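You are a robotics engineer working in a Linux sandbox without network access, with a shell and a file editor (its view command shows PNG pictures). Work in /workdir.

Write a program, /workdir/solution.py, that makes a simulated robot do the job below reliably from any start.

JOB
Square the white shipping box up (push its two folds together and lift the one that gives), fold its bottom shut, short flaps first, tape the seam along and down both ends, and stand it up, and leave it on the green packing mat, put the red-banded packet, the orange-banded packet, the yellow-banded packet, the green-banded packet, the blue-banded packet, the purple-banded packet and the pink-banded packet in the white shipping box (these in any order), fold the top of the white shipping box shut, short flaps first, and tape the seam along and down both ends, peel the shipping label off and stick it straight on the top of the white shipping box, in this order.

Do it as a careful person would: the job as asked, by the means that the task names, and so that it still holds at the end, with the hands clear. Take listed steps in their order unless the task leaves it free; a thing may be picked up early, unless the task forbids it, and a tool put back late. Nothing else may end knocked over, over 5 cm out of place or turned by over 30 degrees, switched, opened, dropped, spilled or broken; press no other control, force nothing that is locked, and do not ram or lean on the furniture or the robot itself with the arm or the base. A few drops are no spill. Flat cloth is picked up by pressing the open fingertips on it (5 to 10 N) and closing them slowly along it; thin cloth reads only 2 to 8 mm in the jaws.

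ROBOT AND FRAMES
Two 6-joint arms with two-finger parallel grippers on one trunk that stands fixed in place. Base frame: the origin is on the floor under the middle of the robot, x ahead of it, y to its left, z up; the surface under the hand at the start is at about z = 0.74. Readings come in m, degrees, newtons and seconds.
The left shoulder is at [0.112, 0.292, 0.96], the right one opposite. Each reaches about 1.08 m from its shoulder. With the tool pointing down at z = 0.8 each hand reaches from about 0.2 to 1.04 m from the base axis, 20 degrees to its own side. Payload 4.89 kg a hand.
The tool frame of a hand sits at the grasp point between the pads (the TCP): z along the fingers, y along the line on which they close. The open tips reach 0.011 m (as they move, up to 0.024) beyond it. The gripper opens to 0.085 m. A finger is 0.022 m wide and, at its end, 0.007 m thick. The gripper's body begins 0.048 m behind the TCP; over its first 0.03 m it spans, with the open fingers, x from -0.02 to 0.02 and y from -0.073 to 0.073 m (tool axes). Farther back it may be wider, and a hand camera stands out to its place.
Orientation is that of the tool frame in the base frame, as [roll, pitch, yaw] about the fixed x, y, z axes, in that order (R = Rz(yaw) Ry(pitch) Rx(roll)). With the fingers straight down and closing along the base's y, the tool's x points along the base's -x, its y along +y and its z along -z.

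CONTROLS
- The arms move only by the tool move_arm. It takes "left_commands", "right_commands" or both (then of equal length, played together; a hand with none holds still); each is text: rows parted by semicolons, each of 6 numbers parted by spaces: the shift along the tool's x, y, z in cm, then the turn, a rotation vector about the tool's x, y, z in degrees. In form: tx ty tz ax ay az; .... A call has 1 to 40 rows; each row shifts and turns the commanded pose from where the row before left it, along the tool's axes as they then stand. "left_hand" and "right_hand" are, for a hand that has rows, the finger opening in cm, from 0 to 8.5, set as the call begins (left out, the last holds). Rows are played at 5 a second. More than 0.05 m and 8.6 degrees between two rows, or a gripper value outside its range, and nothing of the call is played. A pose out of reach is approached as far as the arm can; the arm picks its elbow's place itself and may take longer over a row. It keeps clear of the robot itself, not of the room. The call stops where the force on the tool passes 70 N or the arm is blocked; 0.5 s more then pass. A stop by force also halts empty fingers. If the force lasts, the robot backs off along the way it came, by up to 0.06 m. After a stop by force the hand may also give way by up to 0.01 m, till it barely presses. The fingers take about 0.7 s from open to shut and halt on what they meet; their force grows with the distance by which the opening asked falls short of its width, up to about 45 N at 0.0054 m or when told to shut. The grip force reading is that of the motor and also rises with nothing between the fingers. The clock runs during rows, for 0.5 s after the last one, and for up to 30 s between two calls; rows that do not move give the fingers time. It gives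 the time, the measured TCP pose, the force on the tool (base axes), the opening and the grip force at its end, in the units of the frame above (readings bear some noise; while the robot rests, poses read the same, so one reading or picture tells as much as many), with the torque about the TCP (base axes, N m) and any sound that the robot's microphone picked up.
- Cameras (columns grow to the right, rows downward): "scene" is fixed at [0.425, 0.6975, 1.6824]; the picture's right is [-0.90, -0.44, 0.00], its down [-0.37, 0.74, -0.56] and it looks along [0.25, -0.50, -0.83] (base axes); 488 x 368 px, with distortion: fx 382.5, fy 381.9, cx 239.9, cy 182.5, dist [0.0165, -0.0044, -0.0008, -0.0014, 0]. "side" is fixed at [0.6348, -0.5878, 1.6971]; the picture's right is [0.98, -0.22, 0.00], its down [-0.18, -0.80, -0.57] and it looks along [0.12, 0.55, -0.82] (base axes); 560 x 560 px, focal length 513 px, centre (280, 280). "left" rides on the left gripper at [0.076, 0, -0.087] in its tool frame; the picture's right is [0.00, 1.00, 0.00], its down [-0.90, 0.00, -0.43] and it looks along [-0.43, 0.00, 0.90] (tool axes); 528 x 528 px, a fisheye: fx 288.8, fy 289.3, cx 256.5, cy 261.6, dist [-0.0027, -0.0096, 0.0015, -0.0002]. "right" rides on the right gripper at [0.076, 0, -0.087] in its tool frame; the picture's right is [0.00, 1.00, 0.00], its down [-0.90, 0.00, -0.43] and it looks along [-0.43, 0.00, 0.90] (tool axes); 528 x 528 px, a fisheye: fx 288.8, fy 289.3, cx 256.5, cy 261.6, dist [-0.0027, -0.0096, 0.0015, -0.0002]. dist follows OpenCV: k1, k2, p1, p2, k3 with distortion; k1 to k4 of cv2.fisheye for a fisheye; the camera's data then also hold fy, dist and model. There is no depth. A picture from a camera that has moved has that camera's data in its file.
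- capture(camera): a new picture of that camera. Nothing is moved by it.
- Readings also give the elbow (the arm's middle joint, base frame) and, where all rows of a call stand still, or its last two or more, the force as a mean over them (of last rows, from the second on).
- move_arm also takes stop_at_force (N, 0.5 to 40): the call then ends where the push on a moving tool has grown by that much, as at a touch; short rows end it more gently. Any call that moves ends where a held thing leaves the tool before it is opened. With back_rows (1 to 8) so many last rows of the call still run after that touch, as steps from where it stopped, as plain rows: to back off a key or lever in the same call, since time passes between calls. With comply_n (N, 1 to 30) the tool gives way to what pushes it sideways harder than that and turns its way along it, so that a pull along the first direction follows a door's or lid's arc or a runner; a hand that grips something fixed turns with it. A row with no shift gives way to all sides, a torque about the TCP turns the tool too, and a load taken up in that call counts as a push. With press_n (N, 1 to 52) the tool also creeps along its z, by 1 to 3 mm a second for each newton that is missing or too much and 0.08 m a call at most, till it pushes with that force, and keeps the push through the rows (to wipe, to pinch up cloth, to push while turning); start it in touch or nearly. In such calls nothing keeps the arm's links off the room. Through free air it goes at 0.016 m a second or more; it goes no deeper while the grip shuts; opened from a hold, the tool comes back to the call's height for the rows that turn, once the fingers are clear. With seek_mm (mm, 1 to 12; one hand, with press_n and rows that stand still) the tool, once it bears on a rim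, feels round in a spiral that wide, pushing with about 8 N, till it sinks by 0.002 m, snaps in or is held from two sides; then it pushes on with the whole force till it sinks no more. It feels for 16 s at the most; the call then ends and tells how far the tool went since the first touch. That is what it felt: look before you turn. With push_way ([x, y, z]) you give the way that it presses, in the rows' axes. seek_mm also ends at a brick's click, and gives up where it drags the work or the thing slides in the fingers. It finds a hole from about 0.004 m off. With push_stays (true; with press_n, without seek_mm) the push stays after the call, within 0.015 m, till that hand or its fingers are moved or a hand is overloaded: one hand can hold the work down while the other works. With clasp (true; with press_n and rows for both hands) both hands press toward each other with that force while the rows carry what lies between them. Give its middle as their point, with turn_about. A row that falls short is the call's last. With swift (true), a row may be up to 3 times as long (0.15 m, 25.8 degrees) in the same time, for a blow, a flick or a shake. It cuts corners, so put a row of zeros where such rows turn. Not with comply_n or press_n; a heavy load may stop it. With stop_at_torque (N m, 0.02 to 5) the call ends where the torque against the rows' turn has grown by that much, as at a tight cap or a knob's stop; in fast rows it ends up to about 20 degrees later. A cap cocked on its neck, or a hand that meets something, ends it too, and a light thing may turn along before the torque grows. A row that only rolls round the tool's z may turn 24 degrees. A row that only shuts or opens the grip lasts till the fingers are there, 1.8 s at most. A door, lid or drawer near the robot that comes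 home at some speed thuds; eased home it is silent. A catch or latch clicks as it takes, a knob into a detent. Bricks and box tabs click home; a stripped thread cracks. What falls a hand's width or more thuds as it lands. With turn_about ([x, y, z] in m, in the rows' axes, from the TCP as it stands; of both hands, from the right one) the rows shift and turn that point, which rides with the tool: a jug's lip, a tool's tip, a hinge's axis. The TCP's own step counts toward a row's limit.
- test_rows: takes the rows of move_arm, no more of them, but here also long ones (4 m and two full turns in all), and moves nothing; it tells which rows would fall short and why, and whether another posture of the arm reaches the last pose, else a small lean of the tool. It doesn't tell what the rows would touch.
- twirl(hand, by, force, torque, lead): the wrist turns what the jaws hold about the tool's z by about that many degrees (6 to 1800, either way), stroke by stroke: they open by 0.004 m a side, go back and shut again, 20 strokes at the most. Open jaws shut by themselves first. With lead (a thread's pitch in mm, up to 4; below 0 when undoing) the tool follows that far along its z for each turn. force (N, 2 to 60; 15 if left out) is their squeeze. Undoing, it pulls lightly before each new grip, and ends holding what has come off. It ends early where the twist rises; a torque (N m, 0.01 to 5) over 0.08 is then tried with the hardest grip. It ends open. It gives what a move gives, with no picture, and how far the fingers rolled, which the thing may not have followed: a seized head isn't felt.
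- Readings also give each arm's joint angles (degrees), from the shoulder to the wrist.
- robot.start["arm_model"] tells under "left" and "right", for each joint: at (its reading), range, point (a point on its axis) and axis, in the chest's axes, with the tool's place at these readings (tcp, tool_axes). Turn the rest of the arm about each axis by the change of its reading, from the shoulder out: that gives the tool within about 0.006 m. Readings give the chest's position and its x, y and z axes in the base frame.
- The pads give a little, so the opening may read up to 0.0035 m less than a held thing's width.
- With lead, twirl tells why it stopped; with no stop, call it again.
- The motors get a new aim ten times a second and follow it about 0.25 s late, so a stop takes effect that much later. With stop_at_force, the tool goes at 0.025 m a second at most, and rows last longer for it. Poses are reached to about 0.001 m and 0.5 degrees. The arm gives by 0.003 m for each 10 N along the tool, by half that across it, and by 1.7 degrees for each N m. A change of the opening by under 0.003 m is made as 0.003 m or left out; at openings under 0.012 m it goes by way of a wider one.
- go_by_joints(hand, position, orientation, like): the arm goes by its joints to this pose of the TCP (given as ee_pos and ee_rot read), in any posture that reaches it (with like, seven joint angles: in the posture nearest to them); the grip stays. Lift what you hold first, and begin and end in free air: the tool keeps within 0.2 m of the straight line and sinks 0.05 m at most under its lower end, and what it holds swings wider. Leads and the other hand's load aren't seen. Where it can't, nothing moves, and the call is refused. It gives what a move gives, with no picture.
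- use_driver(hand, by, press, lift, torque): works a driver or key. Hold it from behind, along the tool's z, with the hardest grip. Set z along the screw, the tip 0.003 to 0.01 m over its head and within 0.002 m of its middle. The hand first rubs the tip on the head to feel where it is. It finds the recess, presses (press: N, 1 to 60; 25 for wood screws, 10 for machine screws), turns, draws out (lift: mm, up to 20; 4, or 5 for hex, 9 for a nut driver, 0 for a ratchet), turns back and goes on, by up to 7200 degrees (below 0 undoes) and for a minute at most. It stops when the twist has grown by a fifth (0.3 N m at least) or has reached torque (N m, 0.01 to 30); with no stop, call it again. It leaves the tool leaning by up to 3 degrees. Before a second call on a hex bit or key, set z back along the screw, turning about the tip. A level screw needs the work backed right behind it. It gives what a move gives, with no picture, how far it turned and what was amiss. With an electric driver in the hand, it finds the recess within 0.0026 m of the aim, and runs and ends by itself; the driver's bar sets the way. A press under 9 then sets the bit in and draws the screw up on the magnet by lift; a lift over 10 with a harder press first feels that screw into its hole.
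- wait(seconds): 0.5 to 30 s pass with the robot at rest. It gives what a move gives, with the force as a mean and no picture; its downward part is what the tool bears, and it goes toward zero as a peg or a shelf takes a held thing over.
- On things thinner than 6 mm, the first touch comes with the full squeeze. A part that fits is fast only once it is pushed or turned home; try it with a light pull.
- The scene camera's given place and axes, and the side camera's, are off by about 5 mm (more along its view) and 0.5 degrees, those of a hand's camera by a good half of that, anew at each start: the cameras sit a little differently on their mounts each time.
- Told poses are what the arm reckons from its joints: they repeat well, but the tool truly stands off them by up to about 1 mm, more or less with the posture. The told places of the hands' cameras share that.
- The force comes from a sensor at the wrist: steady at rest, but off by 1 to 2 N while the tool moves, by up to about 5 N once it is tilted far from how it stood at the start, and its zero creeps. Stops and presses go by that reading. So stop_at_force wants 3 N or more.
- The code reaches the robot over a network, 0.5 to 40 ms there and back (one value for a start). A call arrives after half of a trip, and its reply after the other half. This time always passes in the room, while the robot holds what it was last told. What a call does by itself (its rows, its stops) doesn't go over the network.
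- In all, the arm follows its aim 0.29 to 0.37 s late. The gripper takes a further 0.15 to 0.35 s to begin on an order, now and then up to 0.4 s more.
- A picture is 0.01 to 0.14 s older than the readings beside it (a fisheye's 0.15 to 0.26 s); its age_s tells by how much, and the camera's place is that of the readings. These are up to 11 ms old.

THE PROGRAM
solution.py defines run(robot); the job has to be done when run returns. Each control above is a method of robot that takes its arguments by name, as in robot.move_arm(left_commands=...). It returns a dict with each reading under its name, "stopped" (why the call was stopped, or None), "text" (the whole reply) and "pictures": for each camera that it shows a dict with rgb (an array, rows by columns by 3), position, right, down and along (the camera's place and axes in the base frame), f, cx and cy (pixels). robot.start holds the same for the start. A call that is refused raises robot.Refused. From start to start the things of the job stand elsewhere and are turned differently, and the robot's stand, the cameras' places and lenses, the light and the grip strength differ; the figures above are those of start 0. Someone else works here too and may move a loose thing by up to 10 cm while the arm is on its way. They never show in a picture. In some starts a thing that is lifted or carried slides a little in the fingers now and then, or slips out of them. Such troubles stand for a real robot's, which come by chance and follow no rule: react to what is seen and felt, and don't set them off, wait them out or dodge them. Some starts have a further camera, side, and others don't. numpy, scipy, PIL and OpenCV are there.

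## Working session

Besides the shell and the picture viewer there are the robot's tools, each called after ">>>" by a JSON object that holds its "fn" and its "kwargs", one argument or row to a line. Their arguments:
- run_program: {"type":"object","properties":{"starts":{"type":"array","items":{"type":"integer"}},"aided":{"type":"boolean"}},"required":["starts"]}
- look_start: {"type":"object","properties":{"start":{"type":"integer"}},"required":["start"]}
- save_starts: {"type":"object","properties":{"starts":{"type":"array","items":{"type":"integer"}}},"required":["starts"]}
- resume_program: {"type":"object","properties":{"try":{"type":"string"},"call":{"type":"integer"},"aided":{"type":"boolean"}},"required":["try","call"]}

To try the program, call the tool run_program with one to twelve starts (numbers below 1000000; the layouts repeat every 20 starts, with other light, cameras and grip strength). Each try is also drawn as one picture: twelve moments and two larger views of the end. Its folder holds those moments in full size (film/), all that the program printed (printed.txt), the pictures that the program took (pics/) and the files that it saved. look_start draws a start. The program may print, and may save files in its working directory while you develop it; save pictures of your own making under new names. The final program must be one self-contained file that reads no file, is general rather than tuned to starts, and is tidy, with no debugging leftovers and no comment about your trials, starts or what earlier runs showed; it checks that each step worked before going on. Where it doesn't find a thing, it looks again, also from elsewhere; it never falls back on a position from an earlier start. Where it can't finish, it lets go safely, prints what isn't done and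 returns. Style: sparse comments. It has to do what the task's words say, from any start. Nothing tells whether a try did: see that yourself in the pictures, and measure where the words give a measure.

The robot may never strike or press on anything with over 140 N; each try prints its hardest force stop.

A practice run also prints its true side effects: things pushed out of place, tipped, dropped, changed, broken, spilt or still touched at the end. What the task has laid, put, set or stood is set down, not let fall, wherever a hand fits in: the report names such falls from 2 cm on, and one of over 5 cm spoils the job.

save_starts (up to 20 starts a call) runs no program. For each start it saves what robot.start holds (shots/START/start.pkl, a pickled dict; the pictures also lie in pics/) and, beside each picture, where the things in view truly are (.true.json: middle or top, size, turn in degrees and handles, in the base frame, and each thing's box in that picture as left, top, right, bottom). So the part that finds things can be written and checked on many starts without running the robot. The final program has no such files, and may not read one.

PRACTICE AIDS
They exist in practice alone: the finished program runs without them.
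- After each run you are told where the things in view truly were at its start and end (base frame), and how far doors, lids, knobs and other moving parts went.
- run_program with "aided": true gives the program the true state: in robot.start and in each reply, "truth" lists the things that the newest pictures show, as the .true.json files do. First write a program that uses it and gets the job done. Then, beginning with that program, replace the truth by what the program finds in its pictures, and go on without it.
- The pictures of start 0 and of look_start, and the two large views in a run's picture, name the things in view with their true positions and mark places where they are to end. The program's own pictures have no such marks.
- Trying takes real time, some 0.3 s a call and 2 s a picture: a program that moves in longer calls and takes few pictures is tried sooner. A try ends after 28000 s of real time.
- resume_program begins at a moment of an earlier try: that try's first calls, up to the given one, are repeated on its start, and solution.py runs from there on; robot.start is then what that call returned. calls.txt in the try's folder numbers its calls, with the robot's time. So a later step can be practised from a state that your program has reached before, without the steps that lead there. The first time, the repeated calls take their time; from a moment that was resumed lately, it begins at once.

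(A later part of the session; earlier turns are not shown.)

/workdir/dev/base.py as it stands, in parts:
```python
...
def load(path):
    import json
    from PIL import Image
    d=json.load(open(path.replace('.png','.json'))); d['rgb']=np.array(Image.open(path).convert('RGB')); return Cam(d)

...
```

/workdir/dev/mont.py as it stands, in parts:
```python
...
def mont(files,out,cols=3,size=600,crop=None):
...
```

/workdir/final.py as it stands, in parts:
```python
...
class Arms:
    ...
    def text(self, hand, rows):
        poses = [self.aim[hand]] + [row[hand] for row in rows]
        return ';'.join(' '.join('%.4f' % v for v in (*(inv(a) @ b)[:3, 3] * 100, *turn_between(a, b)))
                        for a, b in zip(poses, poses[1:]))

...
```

```bash
cd /workdir && for s in 1014 1011; do echo == $s; sed -n 1,75p runs/071_start$s/calls.txt | awk '{printf "%s:%s%s ", $1,$2,substr($4,1,1)}'; echo; done; cat dev/logs.py | head -30; cat dev/mont.py; cat runs/071_start1014/pics/010_right.json
```

```text
== 1014
1:4.1m 2:4.1c 3:4.2c 4:6.5m 5:6.5c 6:6.6c 7:8.7m 8:8.7c 9:8.8c 10:15.2m 11:15.3c 12:15.3c 13:17.4m 14:19.2m 15:20.6m 16:22.0m 17:23.5m 18:24.9m 19:26.7m 20:28.4m 21:33.0m 22:33.0c 23:33.1c 24:39.2m 25:39.2c 26:39.3c 27:44.1m 28:46.0m 29:47.4m 30:49.0m 31:53.5m 32:55.6m 33:57.3m 34:58.5m 35:60.4m 36:62.2m 37:63.8m 38:67.3m 39:68.5m 40:77.0w 41:81.8m 42:83.2m 43:87.5m 44:87.5c 45:87.6c 46:91.6m 47:91.7c 48:91.7c 49:98.3m 50:100.4m 51:104.6m 52:106.5m 53:107.8m 54:109.2m 55:112.1m 56:112.1c 57:112.1c 58:119.6m 59:119.7c 60:119.8c 61:126.4m 62:128.4m 63:132.6m 64:134.6m 65:135.8m 66:137.3m 67:145.3m 68:145.4c 69:145.4c 70:149.5m 71:149.5c 72:149.6c 73:151.4m 74:159.7m 75:172.2w 
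== 1011
1:4.1m 2:4.2c 3:4.2c 4:6.4m 5:6.4c 6:6.5c 7:12.6m 8:12.6c 9:12.7c 10:14.8m 11:16.6m 12:18.1m 13:19.6m 14:21.5m 15:23.1m 16:27.8m 17:27.9c 18:28.0c 19:33.9m 20:33.9c 21:34.0c 22:38.8m 23:40.7m 24:42.2m 25:43.9m 26:48.4m 27:50.6m 28:52.7m 29:54.5m 30:56.4m 31:58.1m 32:61.1m 33:62.2m 34:70.8w 35:75.2m 36:76.7m 37:81.0m 38:81.0c 39:81.1c 40:88.6m 41:88.7c 42:88.8c 43:95.4m 44:97.5m 45:101.8m 46:103.4m 47:104.6m 48:106.1m 49:114.2m 50:114.3c 51:114.3c 52:118.2m 53:118.3c 54:118.4c 55:120.0m 56:128.4m 57:140.9w 58:143.2m 59:144.5m 60:147.7m 61:147.8c 62:147.8c 63:151.8m 64:151.8c 65:151.9c 66:158.6m 67:160.7m 68:164.9m 69:166.8m 70:168.1m 71:169.6m 72:173.6m 73:173.7c 74:173.8c 75:178.5m 
import sys,glob,pickle,json; sys.path.insert(0,'/workdir/dev')
import numpy as np
from PIL import Image
from job import *
def picture(f):
    d=json.load(open(f.replace('.png','.json'))); d['rgb']=np.array(Image.open(f).convert('RGB')); d['file']=f; return d
def folder(run): return sorted(glob.glob('/workdir/runs/%s'%(run if '_' in run else run+'*')))[-1]
def files(run): return sorted((f for f in glob.glob(folder(run)+'/pics/*.png') if not f.split('/')[-1].startswith('000_')),key=lambda f:int(f.split('/')[-1].split('_')[0]))
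def log(run): return [e for e in pickle.load(open(folder(run)+'/log.pkl','rb')) if e['kind']!='trace']
def entry(run,n): return [e for e in log(run) if n in [i[0] for i in e['ids']]][0]
class Still:
    def rest(s,h): pass
class Off(Eyes):
    """Eyes on the logged pictures of one entry."""
    def __init__(s,run):
        super().__init__(Still()); s.fs=files(run); s.white={h:white_of(picture(f)) for h,f in zip(SIDE,s.fs)}
    def at(s,e): s.e=e; s.mat=e['mat']; return s
    def views(s,h=None): return [View(picture(s.fs[n]),s.white[h],o) for n,h,o in s.e['ids']]
    def look_down(s,*a,**k): return s.views()
import sys,glob
from PIL import Image, ImageDraw
def mont(files,out,cols=3,size=600,crop=None):
    ims=[Image.open(f).convert('RGB') for f in files]
    if crop: ims=[i.crop(crop) for i in ims]
    h=max(int(i.size[1]*size/i.size[0]) for i in ims)
    W=Image.new('RGB',(size*min(cols,len(ims)),h*((len(ims)+cols-1)//cols)))
    for k,(i,f) in enumerate(zip(ims,files)):
        j=i.resize((size,int(i.size[1]*size/i.size[0])),Image.LANCZOS); ImageDraw.Draw(j).text((3,3),f.split('/')[-1],fill=(255,255,0))
        W.paste(j,((k%cols)*size,(k//cols)*h))
    W.save(out)
if __name__=='__main__':
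    run=sorted(glob.glob('/workdir/runs/%s*'%sys.argv[1]))[-1] if sys.argv[1]!='last' else sorted(glob.glob('/workdir/runs/*'))[-1]
    fs=[f for f in sorted(glob.glob(run+'/pics/*.png')) if not f.split('/')[-1].startswith('000_')]
    sel=sys.argv[2] if len(sys.argv)>2 else ':'
    fs=eval('fs[%s]'%sel) if ':' in sel else [fs[int(i)] for i in sel.split(',')]
    mont(fs,'/workdir/v/m.png',int(sys.argv[3]) if len(sys.argv)>3 else 3,int(sys.argv[4]) if len(sys.argv)>4 else 500, eval(sys.argv[5]) if len(sys.argv)>5 else None)
    print(run,[f.split('/')[-1] for f in fs])
{"position": [0.7136, -0.2218, 1.1627], "right": [-0.9975, 0.0078, -0.071], "down": [-0.0312, 0.8459, 0.5324], "along": [0.0643, 0.5333, -0.8435], "f": 288.8, "cx": 256.5, "cy": 261.6, "fy": 289.3, "dist": [-0.0027, -0.0096, 0.0015, -0.0002], "model": "fisheye", "age_s": 0.204}
```

View /workdir/runs/071_start1014/film.png

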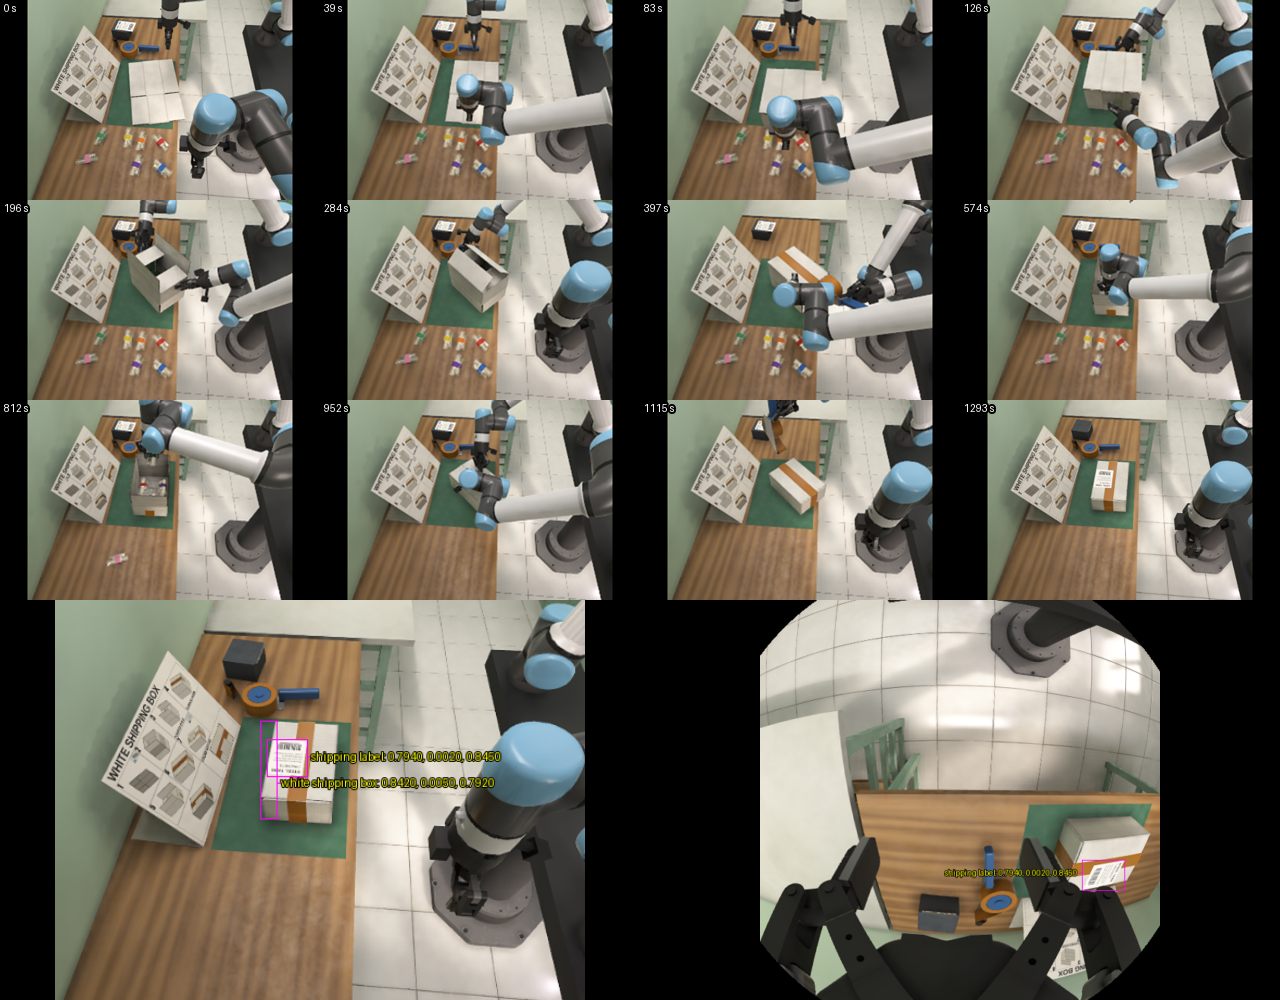

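```bash
cd /workdir && cat > dev/verify.py <<'E'
import sys,glob,json
import numpy as np
from PIL import Image, ImageDraw
runs=sorted(glob.glob('/workdir/runs/%s_*'%sys.argv[1]))
lo,hi=int(sys.argv[2]),int(sys.argv[3])
rows=[]
for r in runs[lo:hi]:
    fs=sorted((f for f in glob.glob(r+'/pics/*.json') if not f.split('/')[-1].startswith('000_')),key=lambda f:int(f.split('/')[-1].split('_')[0]))
    sel=[]
    for f in fs:
        d=json.load(open(f)); a=np.array(d['along'])
        want=np.array([0.03,0.32*1.2,0.2]); want/=np.linalg.norm(want)
        if abs(abs(a[1])-want[1])<.02 and abs(a[2]+want[2])<.02: sel.append(f)
    print(r.split('/')[-1],[f.split('/')[-1][:-5] for f in sel])
    rows.append((r,sel[-4:]+[fs[-1]]))
S=300
W=Image.new('RGB',(5*S,S*len(rows)))
for j,(r,sel) in enumerate(rows):
    for i,f in enumerate(sel):
        im=Image.open(f[:-5]+'.png').convert('RGB').crop((110,110,410,410))
        ImageDraw.Draw(im).text((3,3),r[-4:]+' '+f.split('/')[-1][:-5],fill=(255,255,0))
        W.paste(im,(i*S,j*S))
W.save('/workdir/v/verify%d.png'%lo)
E
python3 dev/verify.py 071 0 4; python3 dev/verify.py 071 4 8; python3 dev/verify.py 071 8 12
```

```text
071_start1000 ['224_left', '225_right', '489_left', '490_right']
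071_start1001 ['226_left', '227_right', '485_left', '486_right']
071_start1003 ['216_left', '217_right', '480_left', '481_right']
071_start1005 ['214_left', '215_right', '479_left', '480_right']
071_start1007 ['229_left', '230_right', '506_left', '507_right']
071_start1008 ['214_left', '215_right', '489_left', '490_right']
071_start1011 ['210_left', '211_right', '475_left', '476_right']
071_start1014 ['246_left', '247_right', '529_left', '530_right']
071_start1016 ['234_left', '235_right', '520_left', '521_right']
071_start1017 ['227_left', '228_right', '489_left', '490_right']
071_start1018 ['227_left', '228_right', '491_left', '492_right']
071_start1019 ['217_left', '218_right', '503_left', '504_right']
```

View /workdir/v/verify0.png

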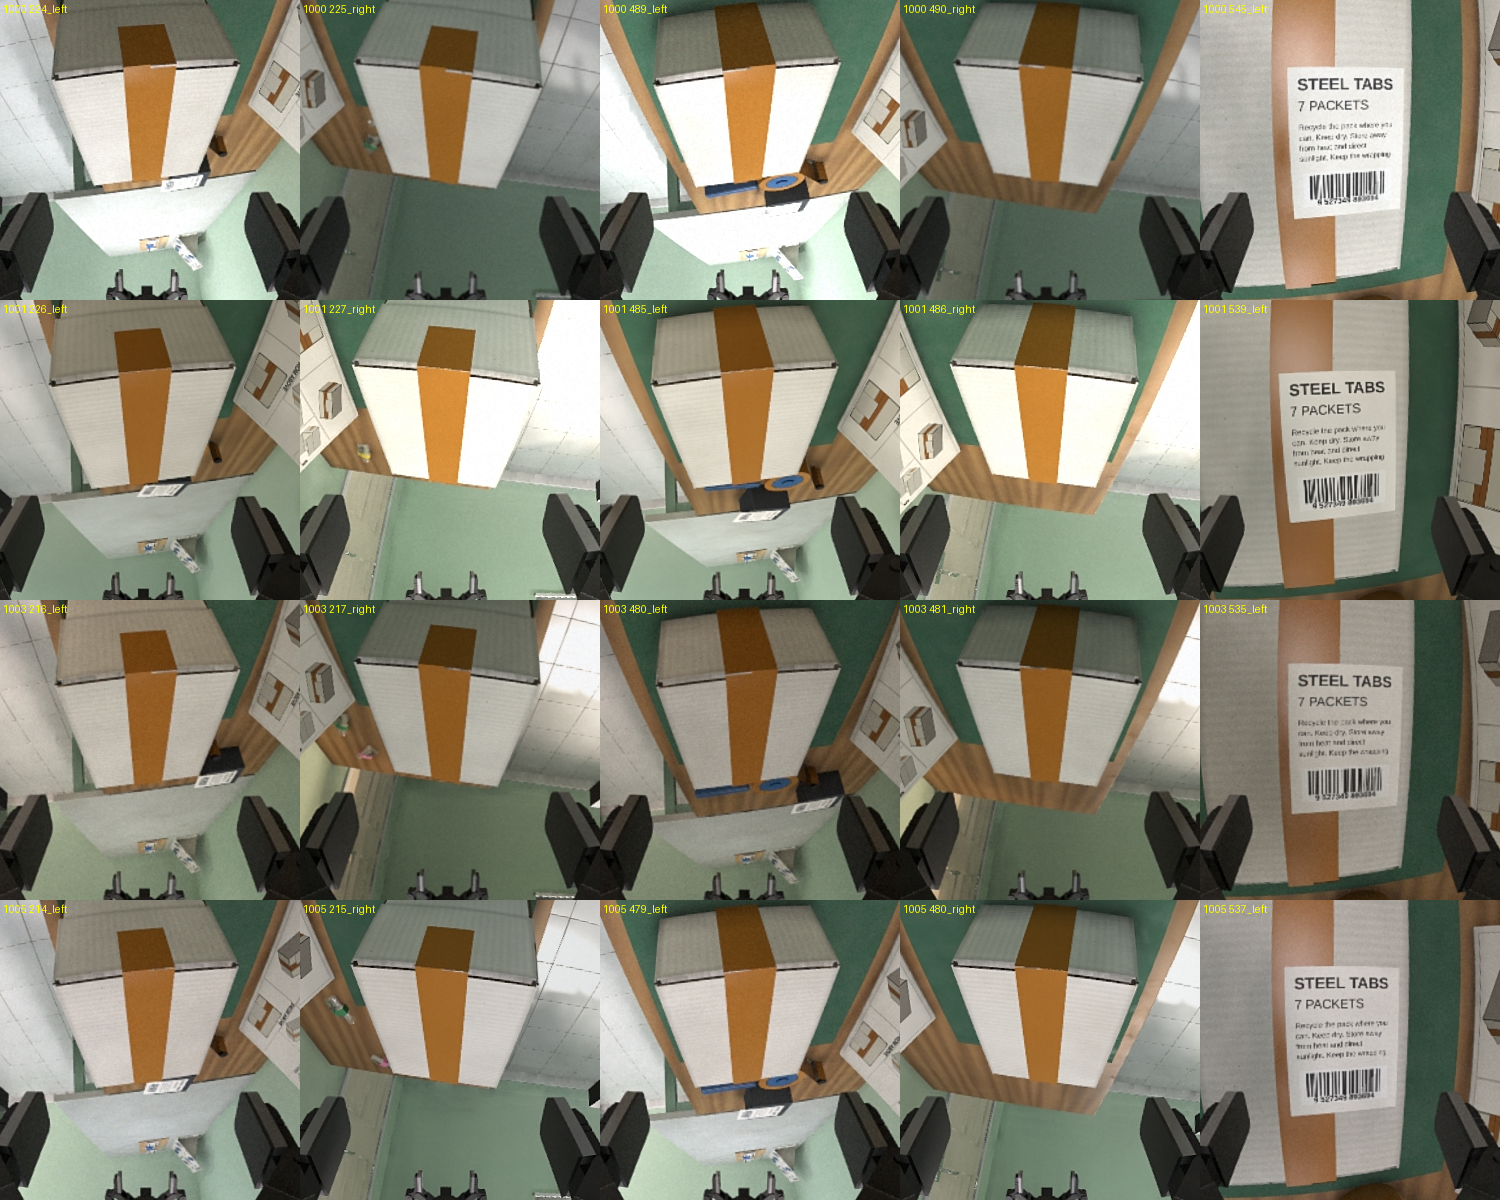

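View /workdir/v/verify4.png

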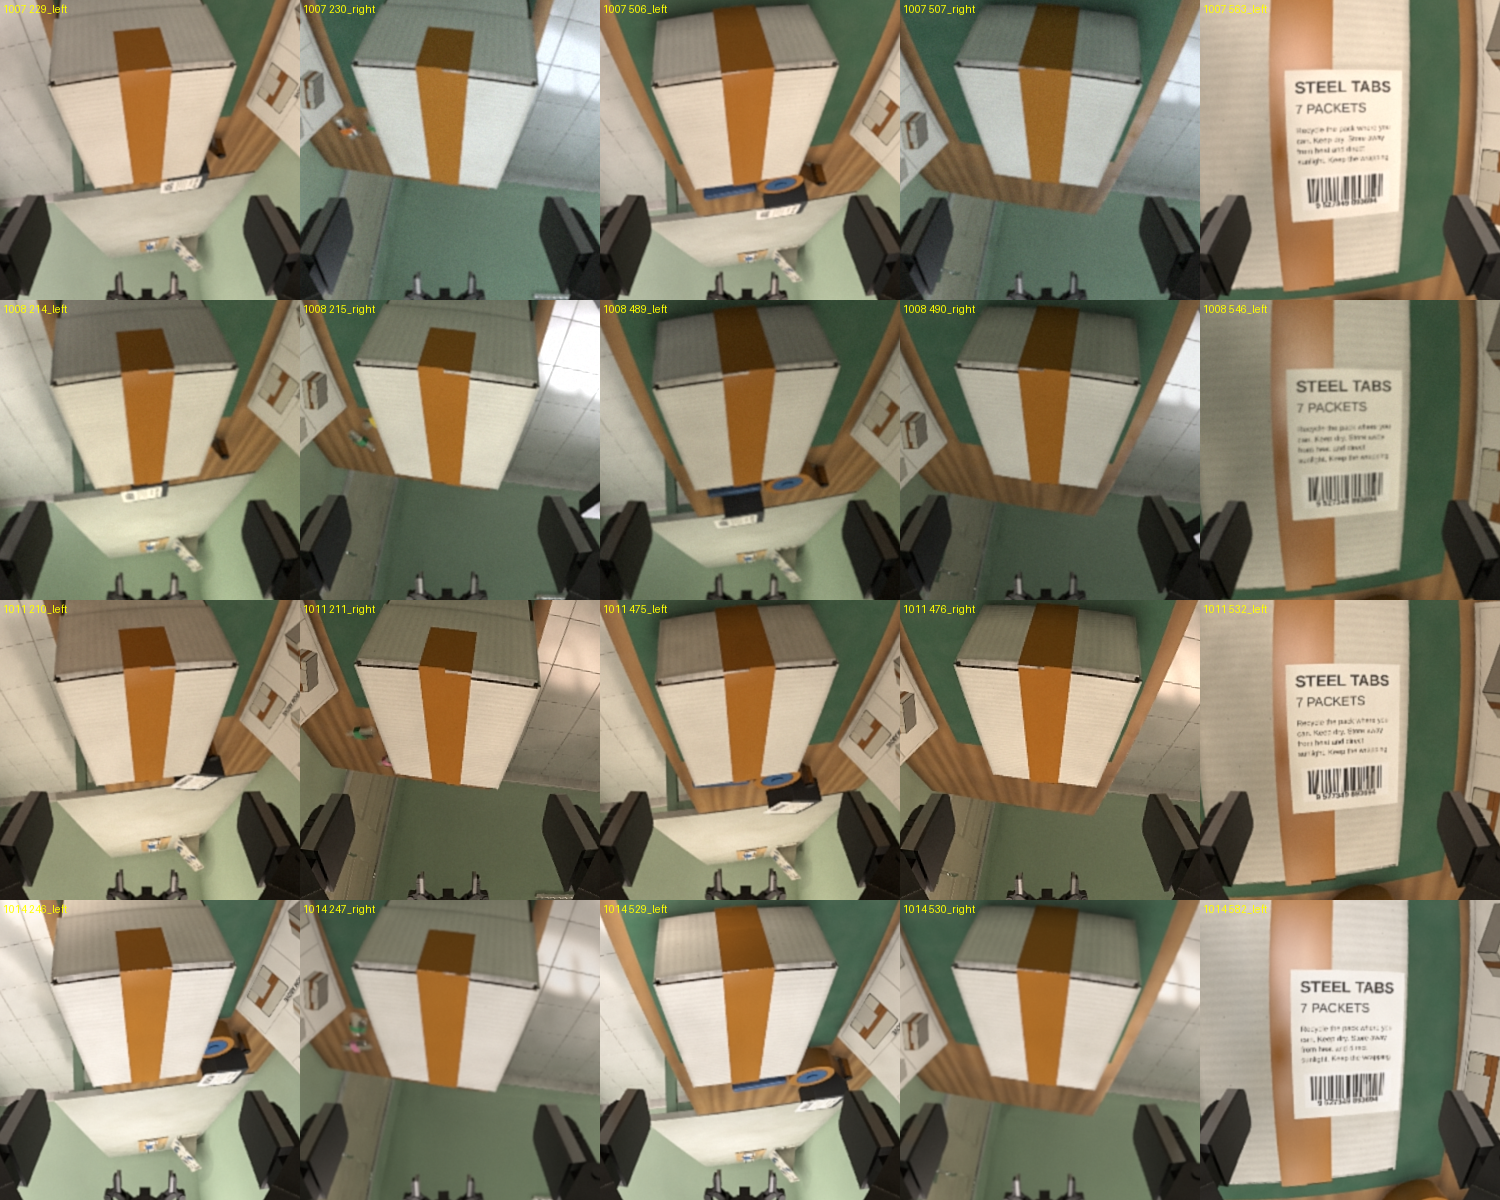

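View /workdir/v/verify8.png

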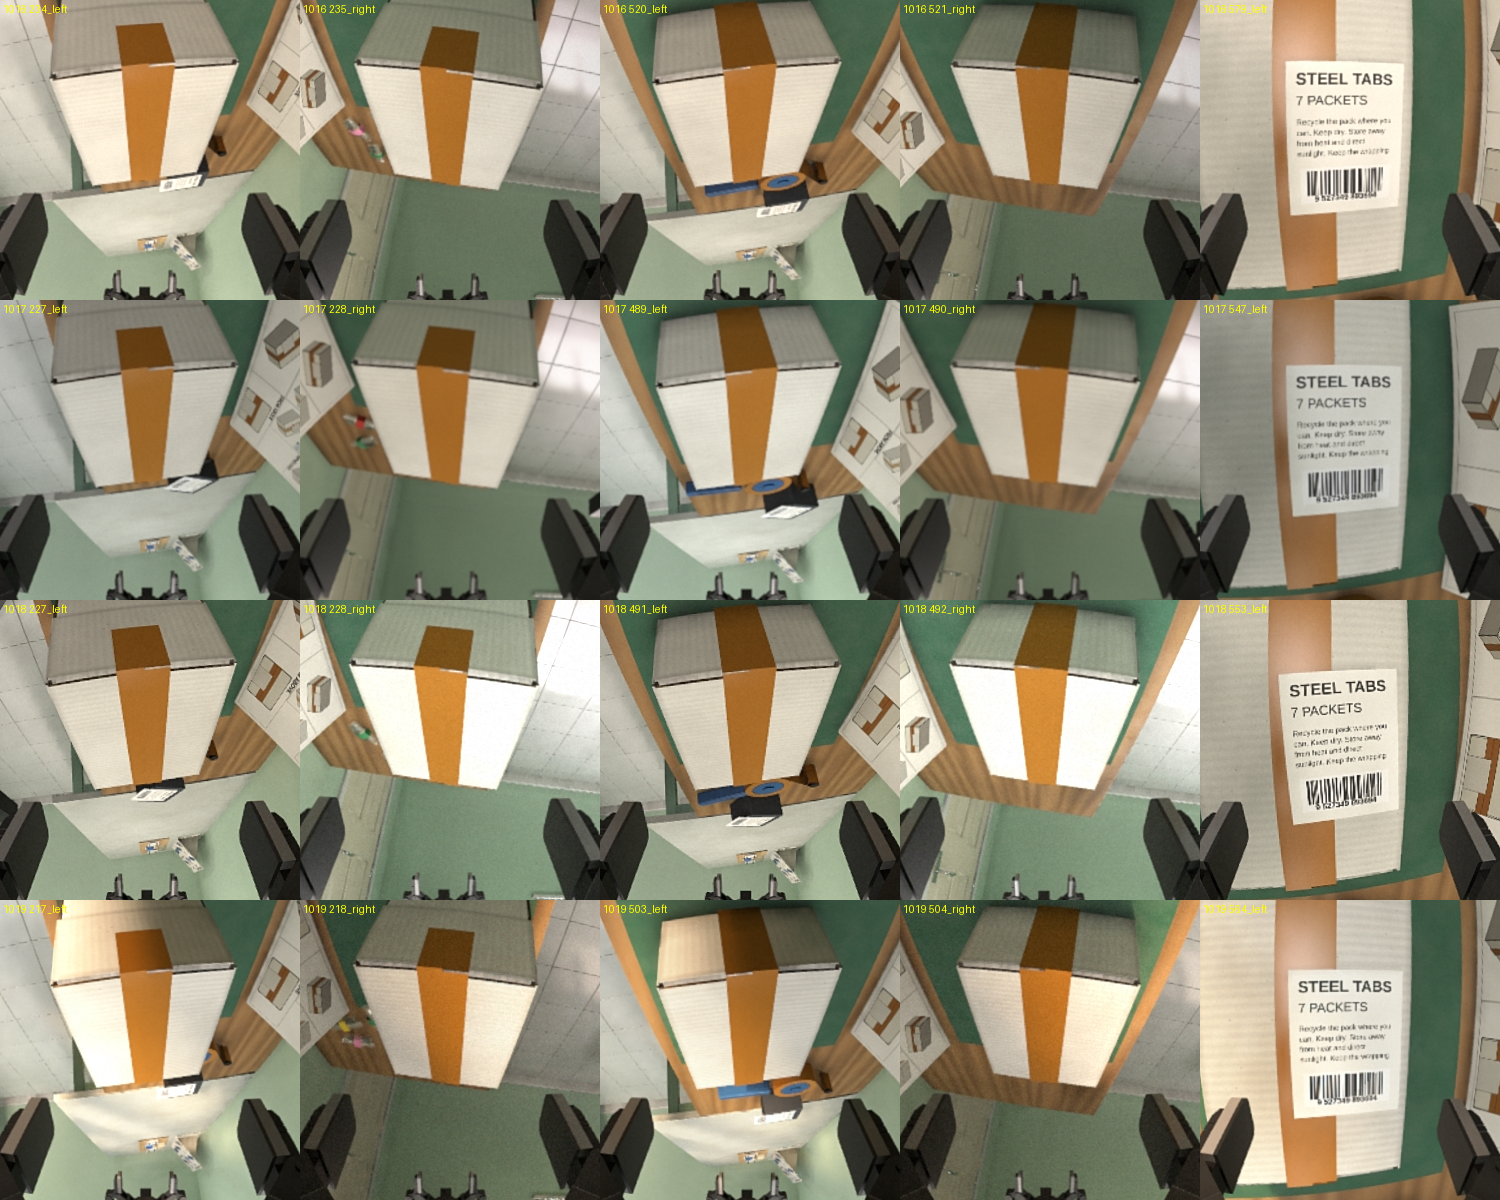

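```bash
cd /workdir && python3 - <<'E'
import glob,json,sys
sys.path.insert(0,'dev')
from mont import mont
r='runs/071_start1014'
fs=sorted((f for f in glob.glob(r+'/pics/*.json') if not f.split('/')[-1].startswith('000_')),key=lambda f:int(f.split('/')[-1].split('_')[0]))
for f in fs:
    n=int(f.split('/')[-1].split('_')[0])
    if 330<n<420: print(f.split('/')[-1],json.load(open(f))['position'])
E
```

```text
339_left.json [0.8375, 0.2361, 0.9531]
345_right.json [0.7183, -0.3059, 1.2117]
365_left.json [0.7706, 0.397, 1.1813]
367_left.json [0.8023, 0.2541, 0.9551]
373_right.json [0.7194, -0.305, 1.2135]
381_left.json [0.7986, 0.3878, 0.9549]
386_right.json [0.7176, -0.3049, 1.2129]
394_left.json [0.717, 0.2557, 1.2192]
395_right.json [0.7167, -0.1856, 1.22]
397_left.json [0.743, 0.3451, 1.0239]
398_right.json [0.7639, -0.268, 1.0252]
406_left.json [0.7234, 0.2601, 1.2197]
407_right.json [0.7242, -0.1804, 1.2208]
409_left.json [0.7003, 0.3515, 0.9661]
410_right.json [0.7165, -0.273, 0.9669]
418_left.json [0.6929, 0.2219, 1.2206]
419_right.json [0.6936, -0.2197, 1.221]
```

```bash
cd /workdir && python3 - <<'E'
import sys
sys.path.insert(0,'dev')
from mont import mont
r='runs/071_start1014/pics/'
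mont([r+'394_left.png',r+'395_right.png'],'v/m.png',2,560,(140,140,380,380))
E
```

```text
(no output)
```

View /workdir/v/m.png

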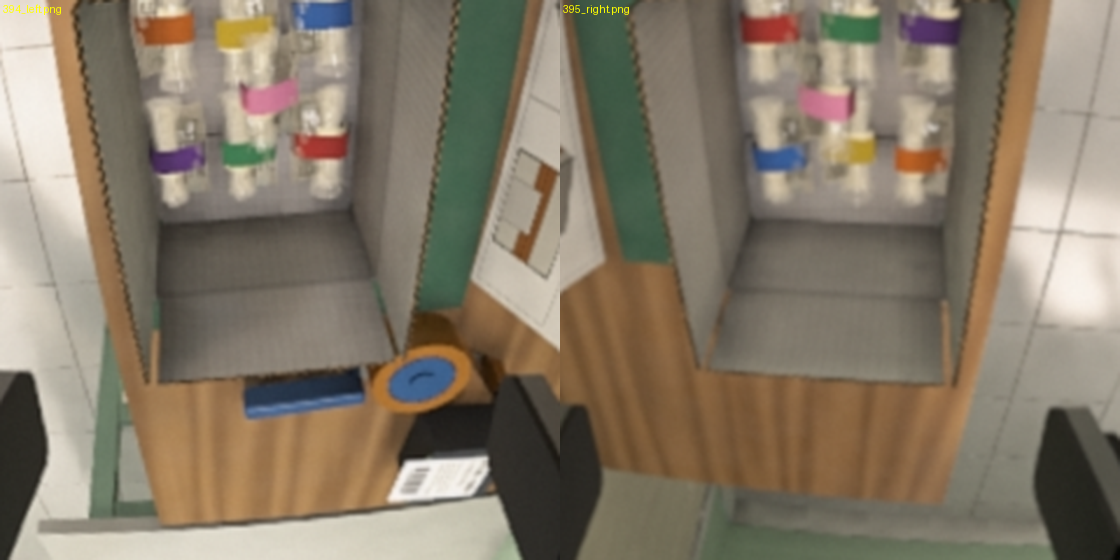

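>>> {"fn": "run_program", "kwargs": {
  "starts": [2002,3004,4006,5009,6010,7012,8013,9015,12347,23458,34568,45677]
}}

```text
start 2002: the program ran to its end; ended at 1160 s after 470 calls; force stops 0; side effects: none; picture: runs/072_start2002/film.png
truly, at the start (base frame, m): white shipping box middle [0.697, 0.025, 0.742], turned -94.0 degrees; green packing mat top [0.748, -0.05, 0.74], turned 90.0 degrees; red-banded packet middle [0.628, 0.249, 0.75], turned -51.0 degrees; white shipping box inside top [0.652, 0.028, 0.828], turned -94.0 degrees; orange-banded packet middle [0.737, 0.248, 0.75], turned -90.0 degrees; yellow-banded packet middle [0.806, 0.252, 0.75], turned -92.0 degrees; green-banded packet middle [0.939, 0.307, 0.75], turned -179.0 degrees; blue-banded packet middle [0.67, 0.423, 0.75], turned 40.0 degrees; purple-banded packet middle [0.764, 0.402, 0.75], turned -91.0 degrees; pink-banded packet middle [0.936, 0.447, 0.75], turned 68.0 degrees; shipping label middle [0.813, -0.52, 0.815], turned -120.0 degrees; white shipping box back bottom flap middle [0.592, -0.139, 0.752], turned to 0.0 degrees (shut 90.0, open 0.0); white shipping box back wall middle [0.686, -0.145, 0.752], turned to 178.0 degrees (shut 90.0, open 0.0); white shipping box back top flap middle [0.78, -0.15, 0.752], turned to 0.0 degrees (shut 90.0, open 0.0); white shipping box front bottom flap middle [0.603, 0.031, 0.742], turned to 0.0 degrees (shut 90.0, open 0.0); white shipping box left bottom flap middle [0.61, 0.076, 0.749], turned to 0.0 degrees (shut 90.0, open 0.0)
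truly, at the end (base frame, m): white shipping box middle [0.79, -0.05, 0.792], turned -91.0 degrees; green packing mat top [0.748, -0.05, 0.74], turned 90.0 degrees; red-banded packet middle [0.758, 0.006, 0.757], turned 90.0 degrees; white shipping box inside top [0.704, -0.049, 0.748], turned -91.0 degrees; orange-banded packet middle [0.646, 0.008, 0.757], turned 89.0 degrees; yellow-banded packet middle [0.7, 0.0, 0.757], turned 89.0 degrees; pink-banded packet middle [0.697, -0.103, 0.757], turned -90.0 degrees; shipping label middle [0.737, -0.053, 0.845], turned -1.0 degrees; white shipping box right top flap middle [0.701, -0.138, 0.839], turned to 89.9 degrees (shut 90.0, open 0.0); white shipping box right wall middle [0.701, -0.182, 0.792], turned to 89.2 degrees (shut 90.0, open 0.0)
truly, parts that move: white shipping box back bottom flap turns from 90 (shut) to 0 (open) degrees: 0 at the start, 0 to 90.3 on the way, 90.1 at the end; white shipping box back wall turns from 90 (shut) to 0 (open) degrees: 178 at the start, 45 to 178 on the way, 90.8 at the end; white shipping box back top flap turns from 90 (shut) to 0 (open) degrees: 0 at the start, 0 to 90.3 on the way, 90.1 at the end; white shipping box front bottom flap turns from 90 (shut) to 0 (open) degrees: 0 at the start, 0 to 90.3 on the way, 90 at the end; white shipping box left bottom flap turns from 90 (shut) to 0 (open) degrees: 0 at the start, 0 to 146.1 on the way, 89.7 at the end; white shipping box left wall turns from 90 (shut) to 0 (open) degrees: 2 at the start, 2 to 125.1 on the way, 89.2 at the end; white shipping box left top flap turns from 90 (shut) to 0 (open) degrees: 0 at the start, -0.7 to 143.1 on the way, 89.9 at the end; white shipping box right wall turns from 90 (shut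) to 0 (open) degrees: 2 at the start, 2 to 135 on the way, 89.2 at the end

start 3004: the program ran to its end; ended at 1238 s after 503 calls; force stops 0; side effects: none; picture: runs/072_start3004/film.png
truly, at the start (base frame, m): white shipping box middle [0.79, 0.085, 0.742], turned -90.0 degrees; green packing mat top [0.797, 0.0, 0.74], turned 90.0 degrees; red-banded packet middle [0.911, 0.306, 0.75], turned -98.0 degrees; white shipping box inside top [0.745, 0.085, 0.828], turned -90.0 degrees; orange-banded packet middle [0.769, 0.296, 0.75], turned -92.0 degrees; yellow-banded packet middle [0.847, 0.295, 0.75], turned -89.0 degrees; green-banded packet middle [1.006, 0.33, 0.75], turned 78.0 degrees; blue-banded packet middle [0.724, 0.39, 0.75], turned 8.0 degrees; purple-banded packet middle [0.808, 0.423, 0.75], turned -91.0 degrees; pink-banded packet middle [0.726, 0.484, 0.75], turned -86.0 degrees; shipping label middle [0.848, -0.465, 0.815], turned -90.0 degrees; white shipping box back bottom flap middle [0.696, -0.085, 0.752], turned to 0.0 degrees (shut 90.0, open 0.0); white shipping box right bottom flap middle [0.7, -0.13, 0.745], turned to -0.0 degrees (shut 90.0, open 0.0); white shipping box back wall middle [0.79, -0.085, 0.752], turned to 178.0 degrees (shut 90.0, open 0.0); white shipping box front bottom flap middle [0.696, 0.085, 0.742], turned to 0.0 degrees (shut 90.0, open 0.0); white shipping box left bottom flap middle [0.7, 0.13, 0.749], turned to 0.0 degrees (shut 90.0, open 0.0)
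truly, at the end (base frame, m): white shipping box middle [0.841, 0.001, 0.792], turned -91.0 degrees; green packing mat top [0.797, 0.0, 0.74], turned 90.0 degrees; red-banded packet middle [0.752, -0.053, 0.757], turned 91.0 degrees; white shipping box inside top [0.755, 0.002, 0.748], turned -91.0 degrees; orange-banded packet middle [0.697, 0.049, 0.757], turned 91.0 degrees; yellow-banded packet middle [0.751, 0.049, 0.757], turned 90.0 degrees; green-banded packet middle [0.77, 0.0, 0.771], turned 90.0 degrees; blue-banded packet middle [0.81, 0.053, 0.757], turned 92.0 degrees; purple-banded packet middle [0.7, -0.052, 0.757], turned 90.0 degrees; pink-banded packet middle [0.81, -0.053, 0.757], turned 89.0 degrees; shipping label middle [0.79, 0.0, 0.845], turned -1.0 degrees
truly, parts that move: white shipping box back bottom flap turns from 90 (shut) to 0 (open) degrees: 0 at the start, 0 to 90.3 on the way, 90.1 at the end; white shipping box right bottom flap turns from 90 (shut) to 0 (open) degrees: -0 at the start, -0 to 149.1 on the way, 89.7 at the end; white shipping box back wall turns from 90 (shut) to 0 (open) degrees: 178 at the start, 57.5 to 178 on the way, 90.9 at the end; white shipping box front bottom flap turns from 90 (shut) to 0 (open) degrees: 0 at the start, 0 to 90.3 on the way, 90 at the end; white shipping box left bottom flap turns from 90 (shut) to 0 (open) degrees: 0 at the start, 0 to 143.4 on the way, 89.7 at the end; white shipping box left wall turns from 90 (shut) to 0 (open) degrees: 2 at the start, 2 to 135 on the way, 89.1 at the end; white shipping box left top flap turns from 90 (shut) to 0 (open) degrees: 0 at the start, 0 to 143.7 on the way, 89.9 at the end; white shipping box right wall turns from 90 (shut) to 0 (open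) degrees: 2 at the start, 2 to 135 on the way, 89.1 at the end

start 4006: the program ran to its end; ended at 1132 s after 465 calls; force stops 0; side effects: pc packet2 was dropped, not set down; yellow-banded packet was let fall 24 cm into its place; picture: runs/072_start4006/film.png
truly, at the start (base frame, m): white shipping box middle [0.784, -0.014, 0.742], turned -73.0 degrees; green packing mat top [0.798, -0.05, 0.74], turned 90.0 degrees; red-banded packet middle [0.654, 0.363, 0.75], turned 94.0 degrees; white shipping box inside top [0.742, -0.027, 0.828], turned -73.0 degrees; orange-banded packet middle [0.691, 0.241, 0.75], turned 177.0 degrees; yellow-banded packet middle [0.849, 0.279, 0.75], turned -82.0 degrees; green-banded packet middle [0.937, 0.265, 0.75], turned 126.0 degrees; blue-banded packet middle [0.723, 0.417, 0.75], turned -90.0 degrees; purple-banded packet middle [0.831, 0.464, 0.75], turned -1.0 degrees; pink-banded packet middle [0.967, 0.389, 0.75], turned 95.0 degrees; shipping label middle [0.864, -0.536, 0.815], turned -119.0 degrees; white shipping box back bottom flap middle [0.743, -0.204, 0.752], turned to 0.0 degrees (shut 90.0, open 0.0); white shipping box front bottom flap middle [0.695, -0.041, 0.742], turned to 0.0 degrees (shut 90.0, open 0.0); white shipping box left bottom flap middle [0.685, 0.003, 0.749], turned to 0.0 degrees (shut 90.0, open 0.0); white shipping box back wall middle [0.833, -0.177, 0.752], turned to 178.0 degrees (shut 90.0, open 0.0); white shipping box left wall middle [0.772, 0.029, 0.749], turned to 2.0 degrees (shut 90.0, open 0.0)
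truly, at the end (base frame, m): white shipping box middle [0.825, -0.036, 0.792], turned -89.0 degrees; green packing mat top [0.798, -0.05, 0.74], turned 90.0 degrees; red-banded packet middle [0.794, 0.007, 0.757], turned 88.0 degrees; white shipping box inside top [0.738, -0.037, 0.748], turned -89.0 degrees; orange-banded packet middle [0.792, -0.091, 0.757], turned 90.0 degrees; yellow-banded packet middle [0.673, 0.147, 0.75], turned 17.0 degrees; green-banded packet middle [0.735, 0.008, 0.757], turned -89.0 degrees; blue-banded packet middle [0.676, 0.008, 0.757], turned -89.0 degrees; purple-banded packet middle [0.68, -0.092, 0.757], turned -89.0 degrees; pink-banded packet middle [0.738, -0.091, 0.757], turned 90.0 degrees; shipping label middle [0.864, -0.536, 0.815], turned -119.0 degrees; white shipping box right top flap middle [0.74, -0.171, 0.882], turned to 0.0 degrees (shut 90.0, open 0.0)
truly, parts that move: white shipping box back bottom flap turns from 90 (shut) to 0 (open) degrees: 0 at the start, 0 to 90.3 on the way, 90.1 at the end; white shipping box front bottom flap turns from 90 (shut) to 0 (open) degrees: 0 at the start, 0 to 90.3 on the way, 90.1 at the end; white shipping box left bottom flap turns from 90 (shut) to 0 (open) degrees: 0 at the start, 0 to 146.2 on the way, 89.7 at the end; white shipping box back wall turns from 90 (shut) to 0 (open) degrees: 178 at the start, 45.1 to 178 on the way, 91.7 at the end; white shipping box left wall turns from 90 (shut) to 0 (open) degrees: 2 at the start, 2 to 125.1 on the way, 88.3 at the end; white shipping box left top flap turns from 90 (shut) to 0 (open) degrees: 0 at the start, -0.3 to 0 on the way, -0.3 at the end; white shipping box right wall turns from 90 (shut) to 0 (open) degrees: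 2 at the start, 2 to 134.9 on the way, 88.3 at the end; white shipping box right bottom flap turns from 90 (shut) to 0 (open) degrees: -0 at the start, -0 to 144.6 on the way, 89.9 at the end
Setback: the load slipped out of the fingers
Setback: the fingers found no room behind a packet
Setback: the fingers found no room behind a packet
Setback: the fingers found no room behind a packet
Setback: the fingers found no room behind a packet
Setback: the fingers found no room behind a packet
Setback: the fingers found no room behind a packet
Setback: the fingers found no room behind a packet
Setback: the fingers found no room behind a packet
Setback: the fingers found no room behind a packet
Setback: the fingers found no room behind a packet
Setback: the fingers found no room behind a packet
Setback: the fingers found no room behind a packet
Setback: the fingers found no room behind a packet
Given up: not in the box: the packets banded yellow. Not done: put the packets in, fold its top shut, tape its top, stick the label on.

start 5009: the program ran to its end; ended at 1233 s after 508 calls; force stops 0; side effects: none; picture: runs/072_start5009/film.png
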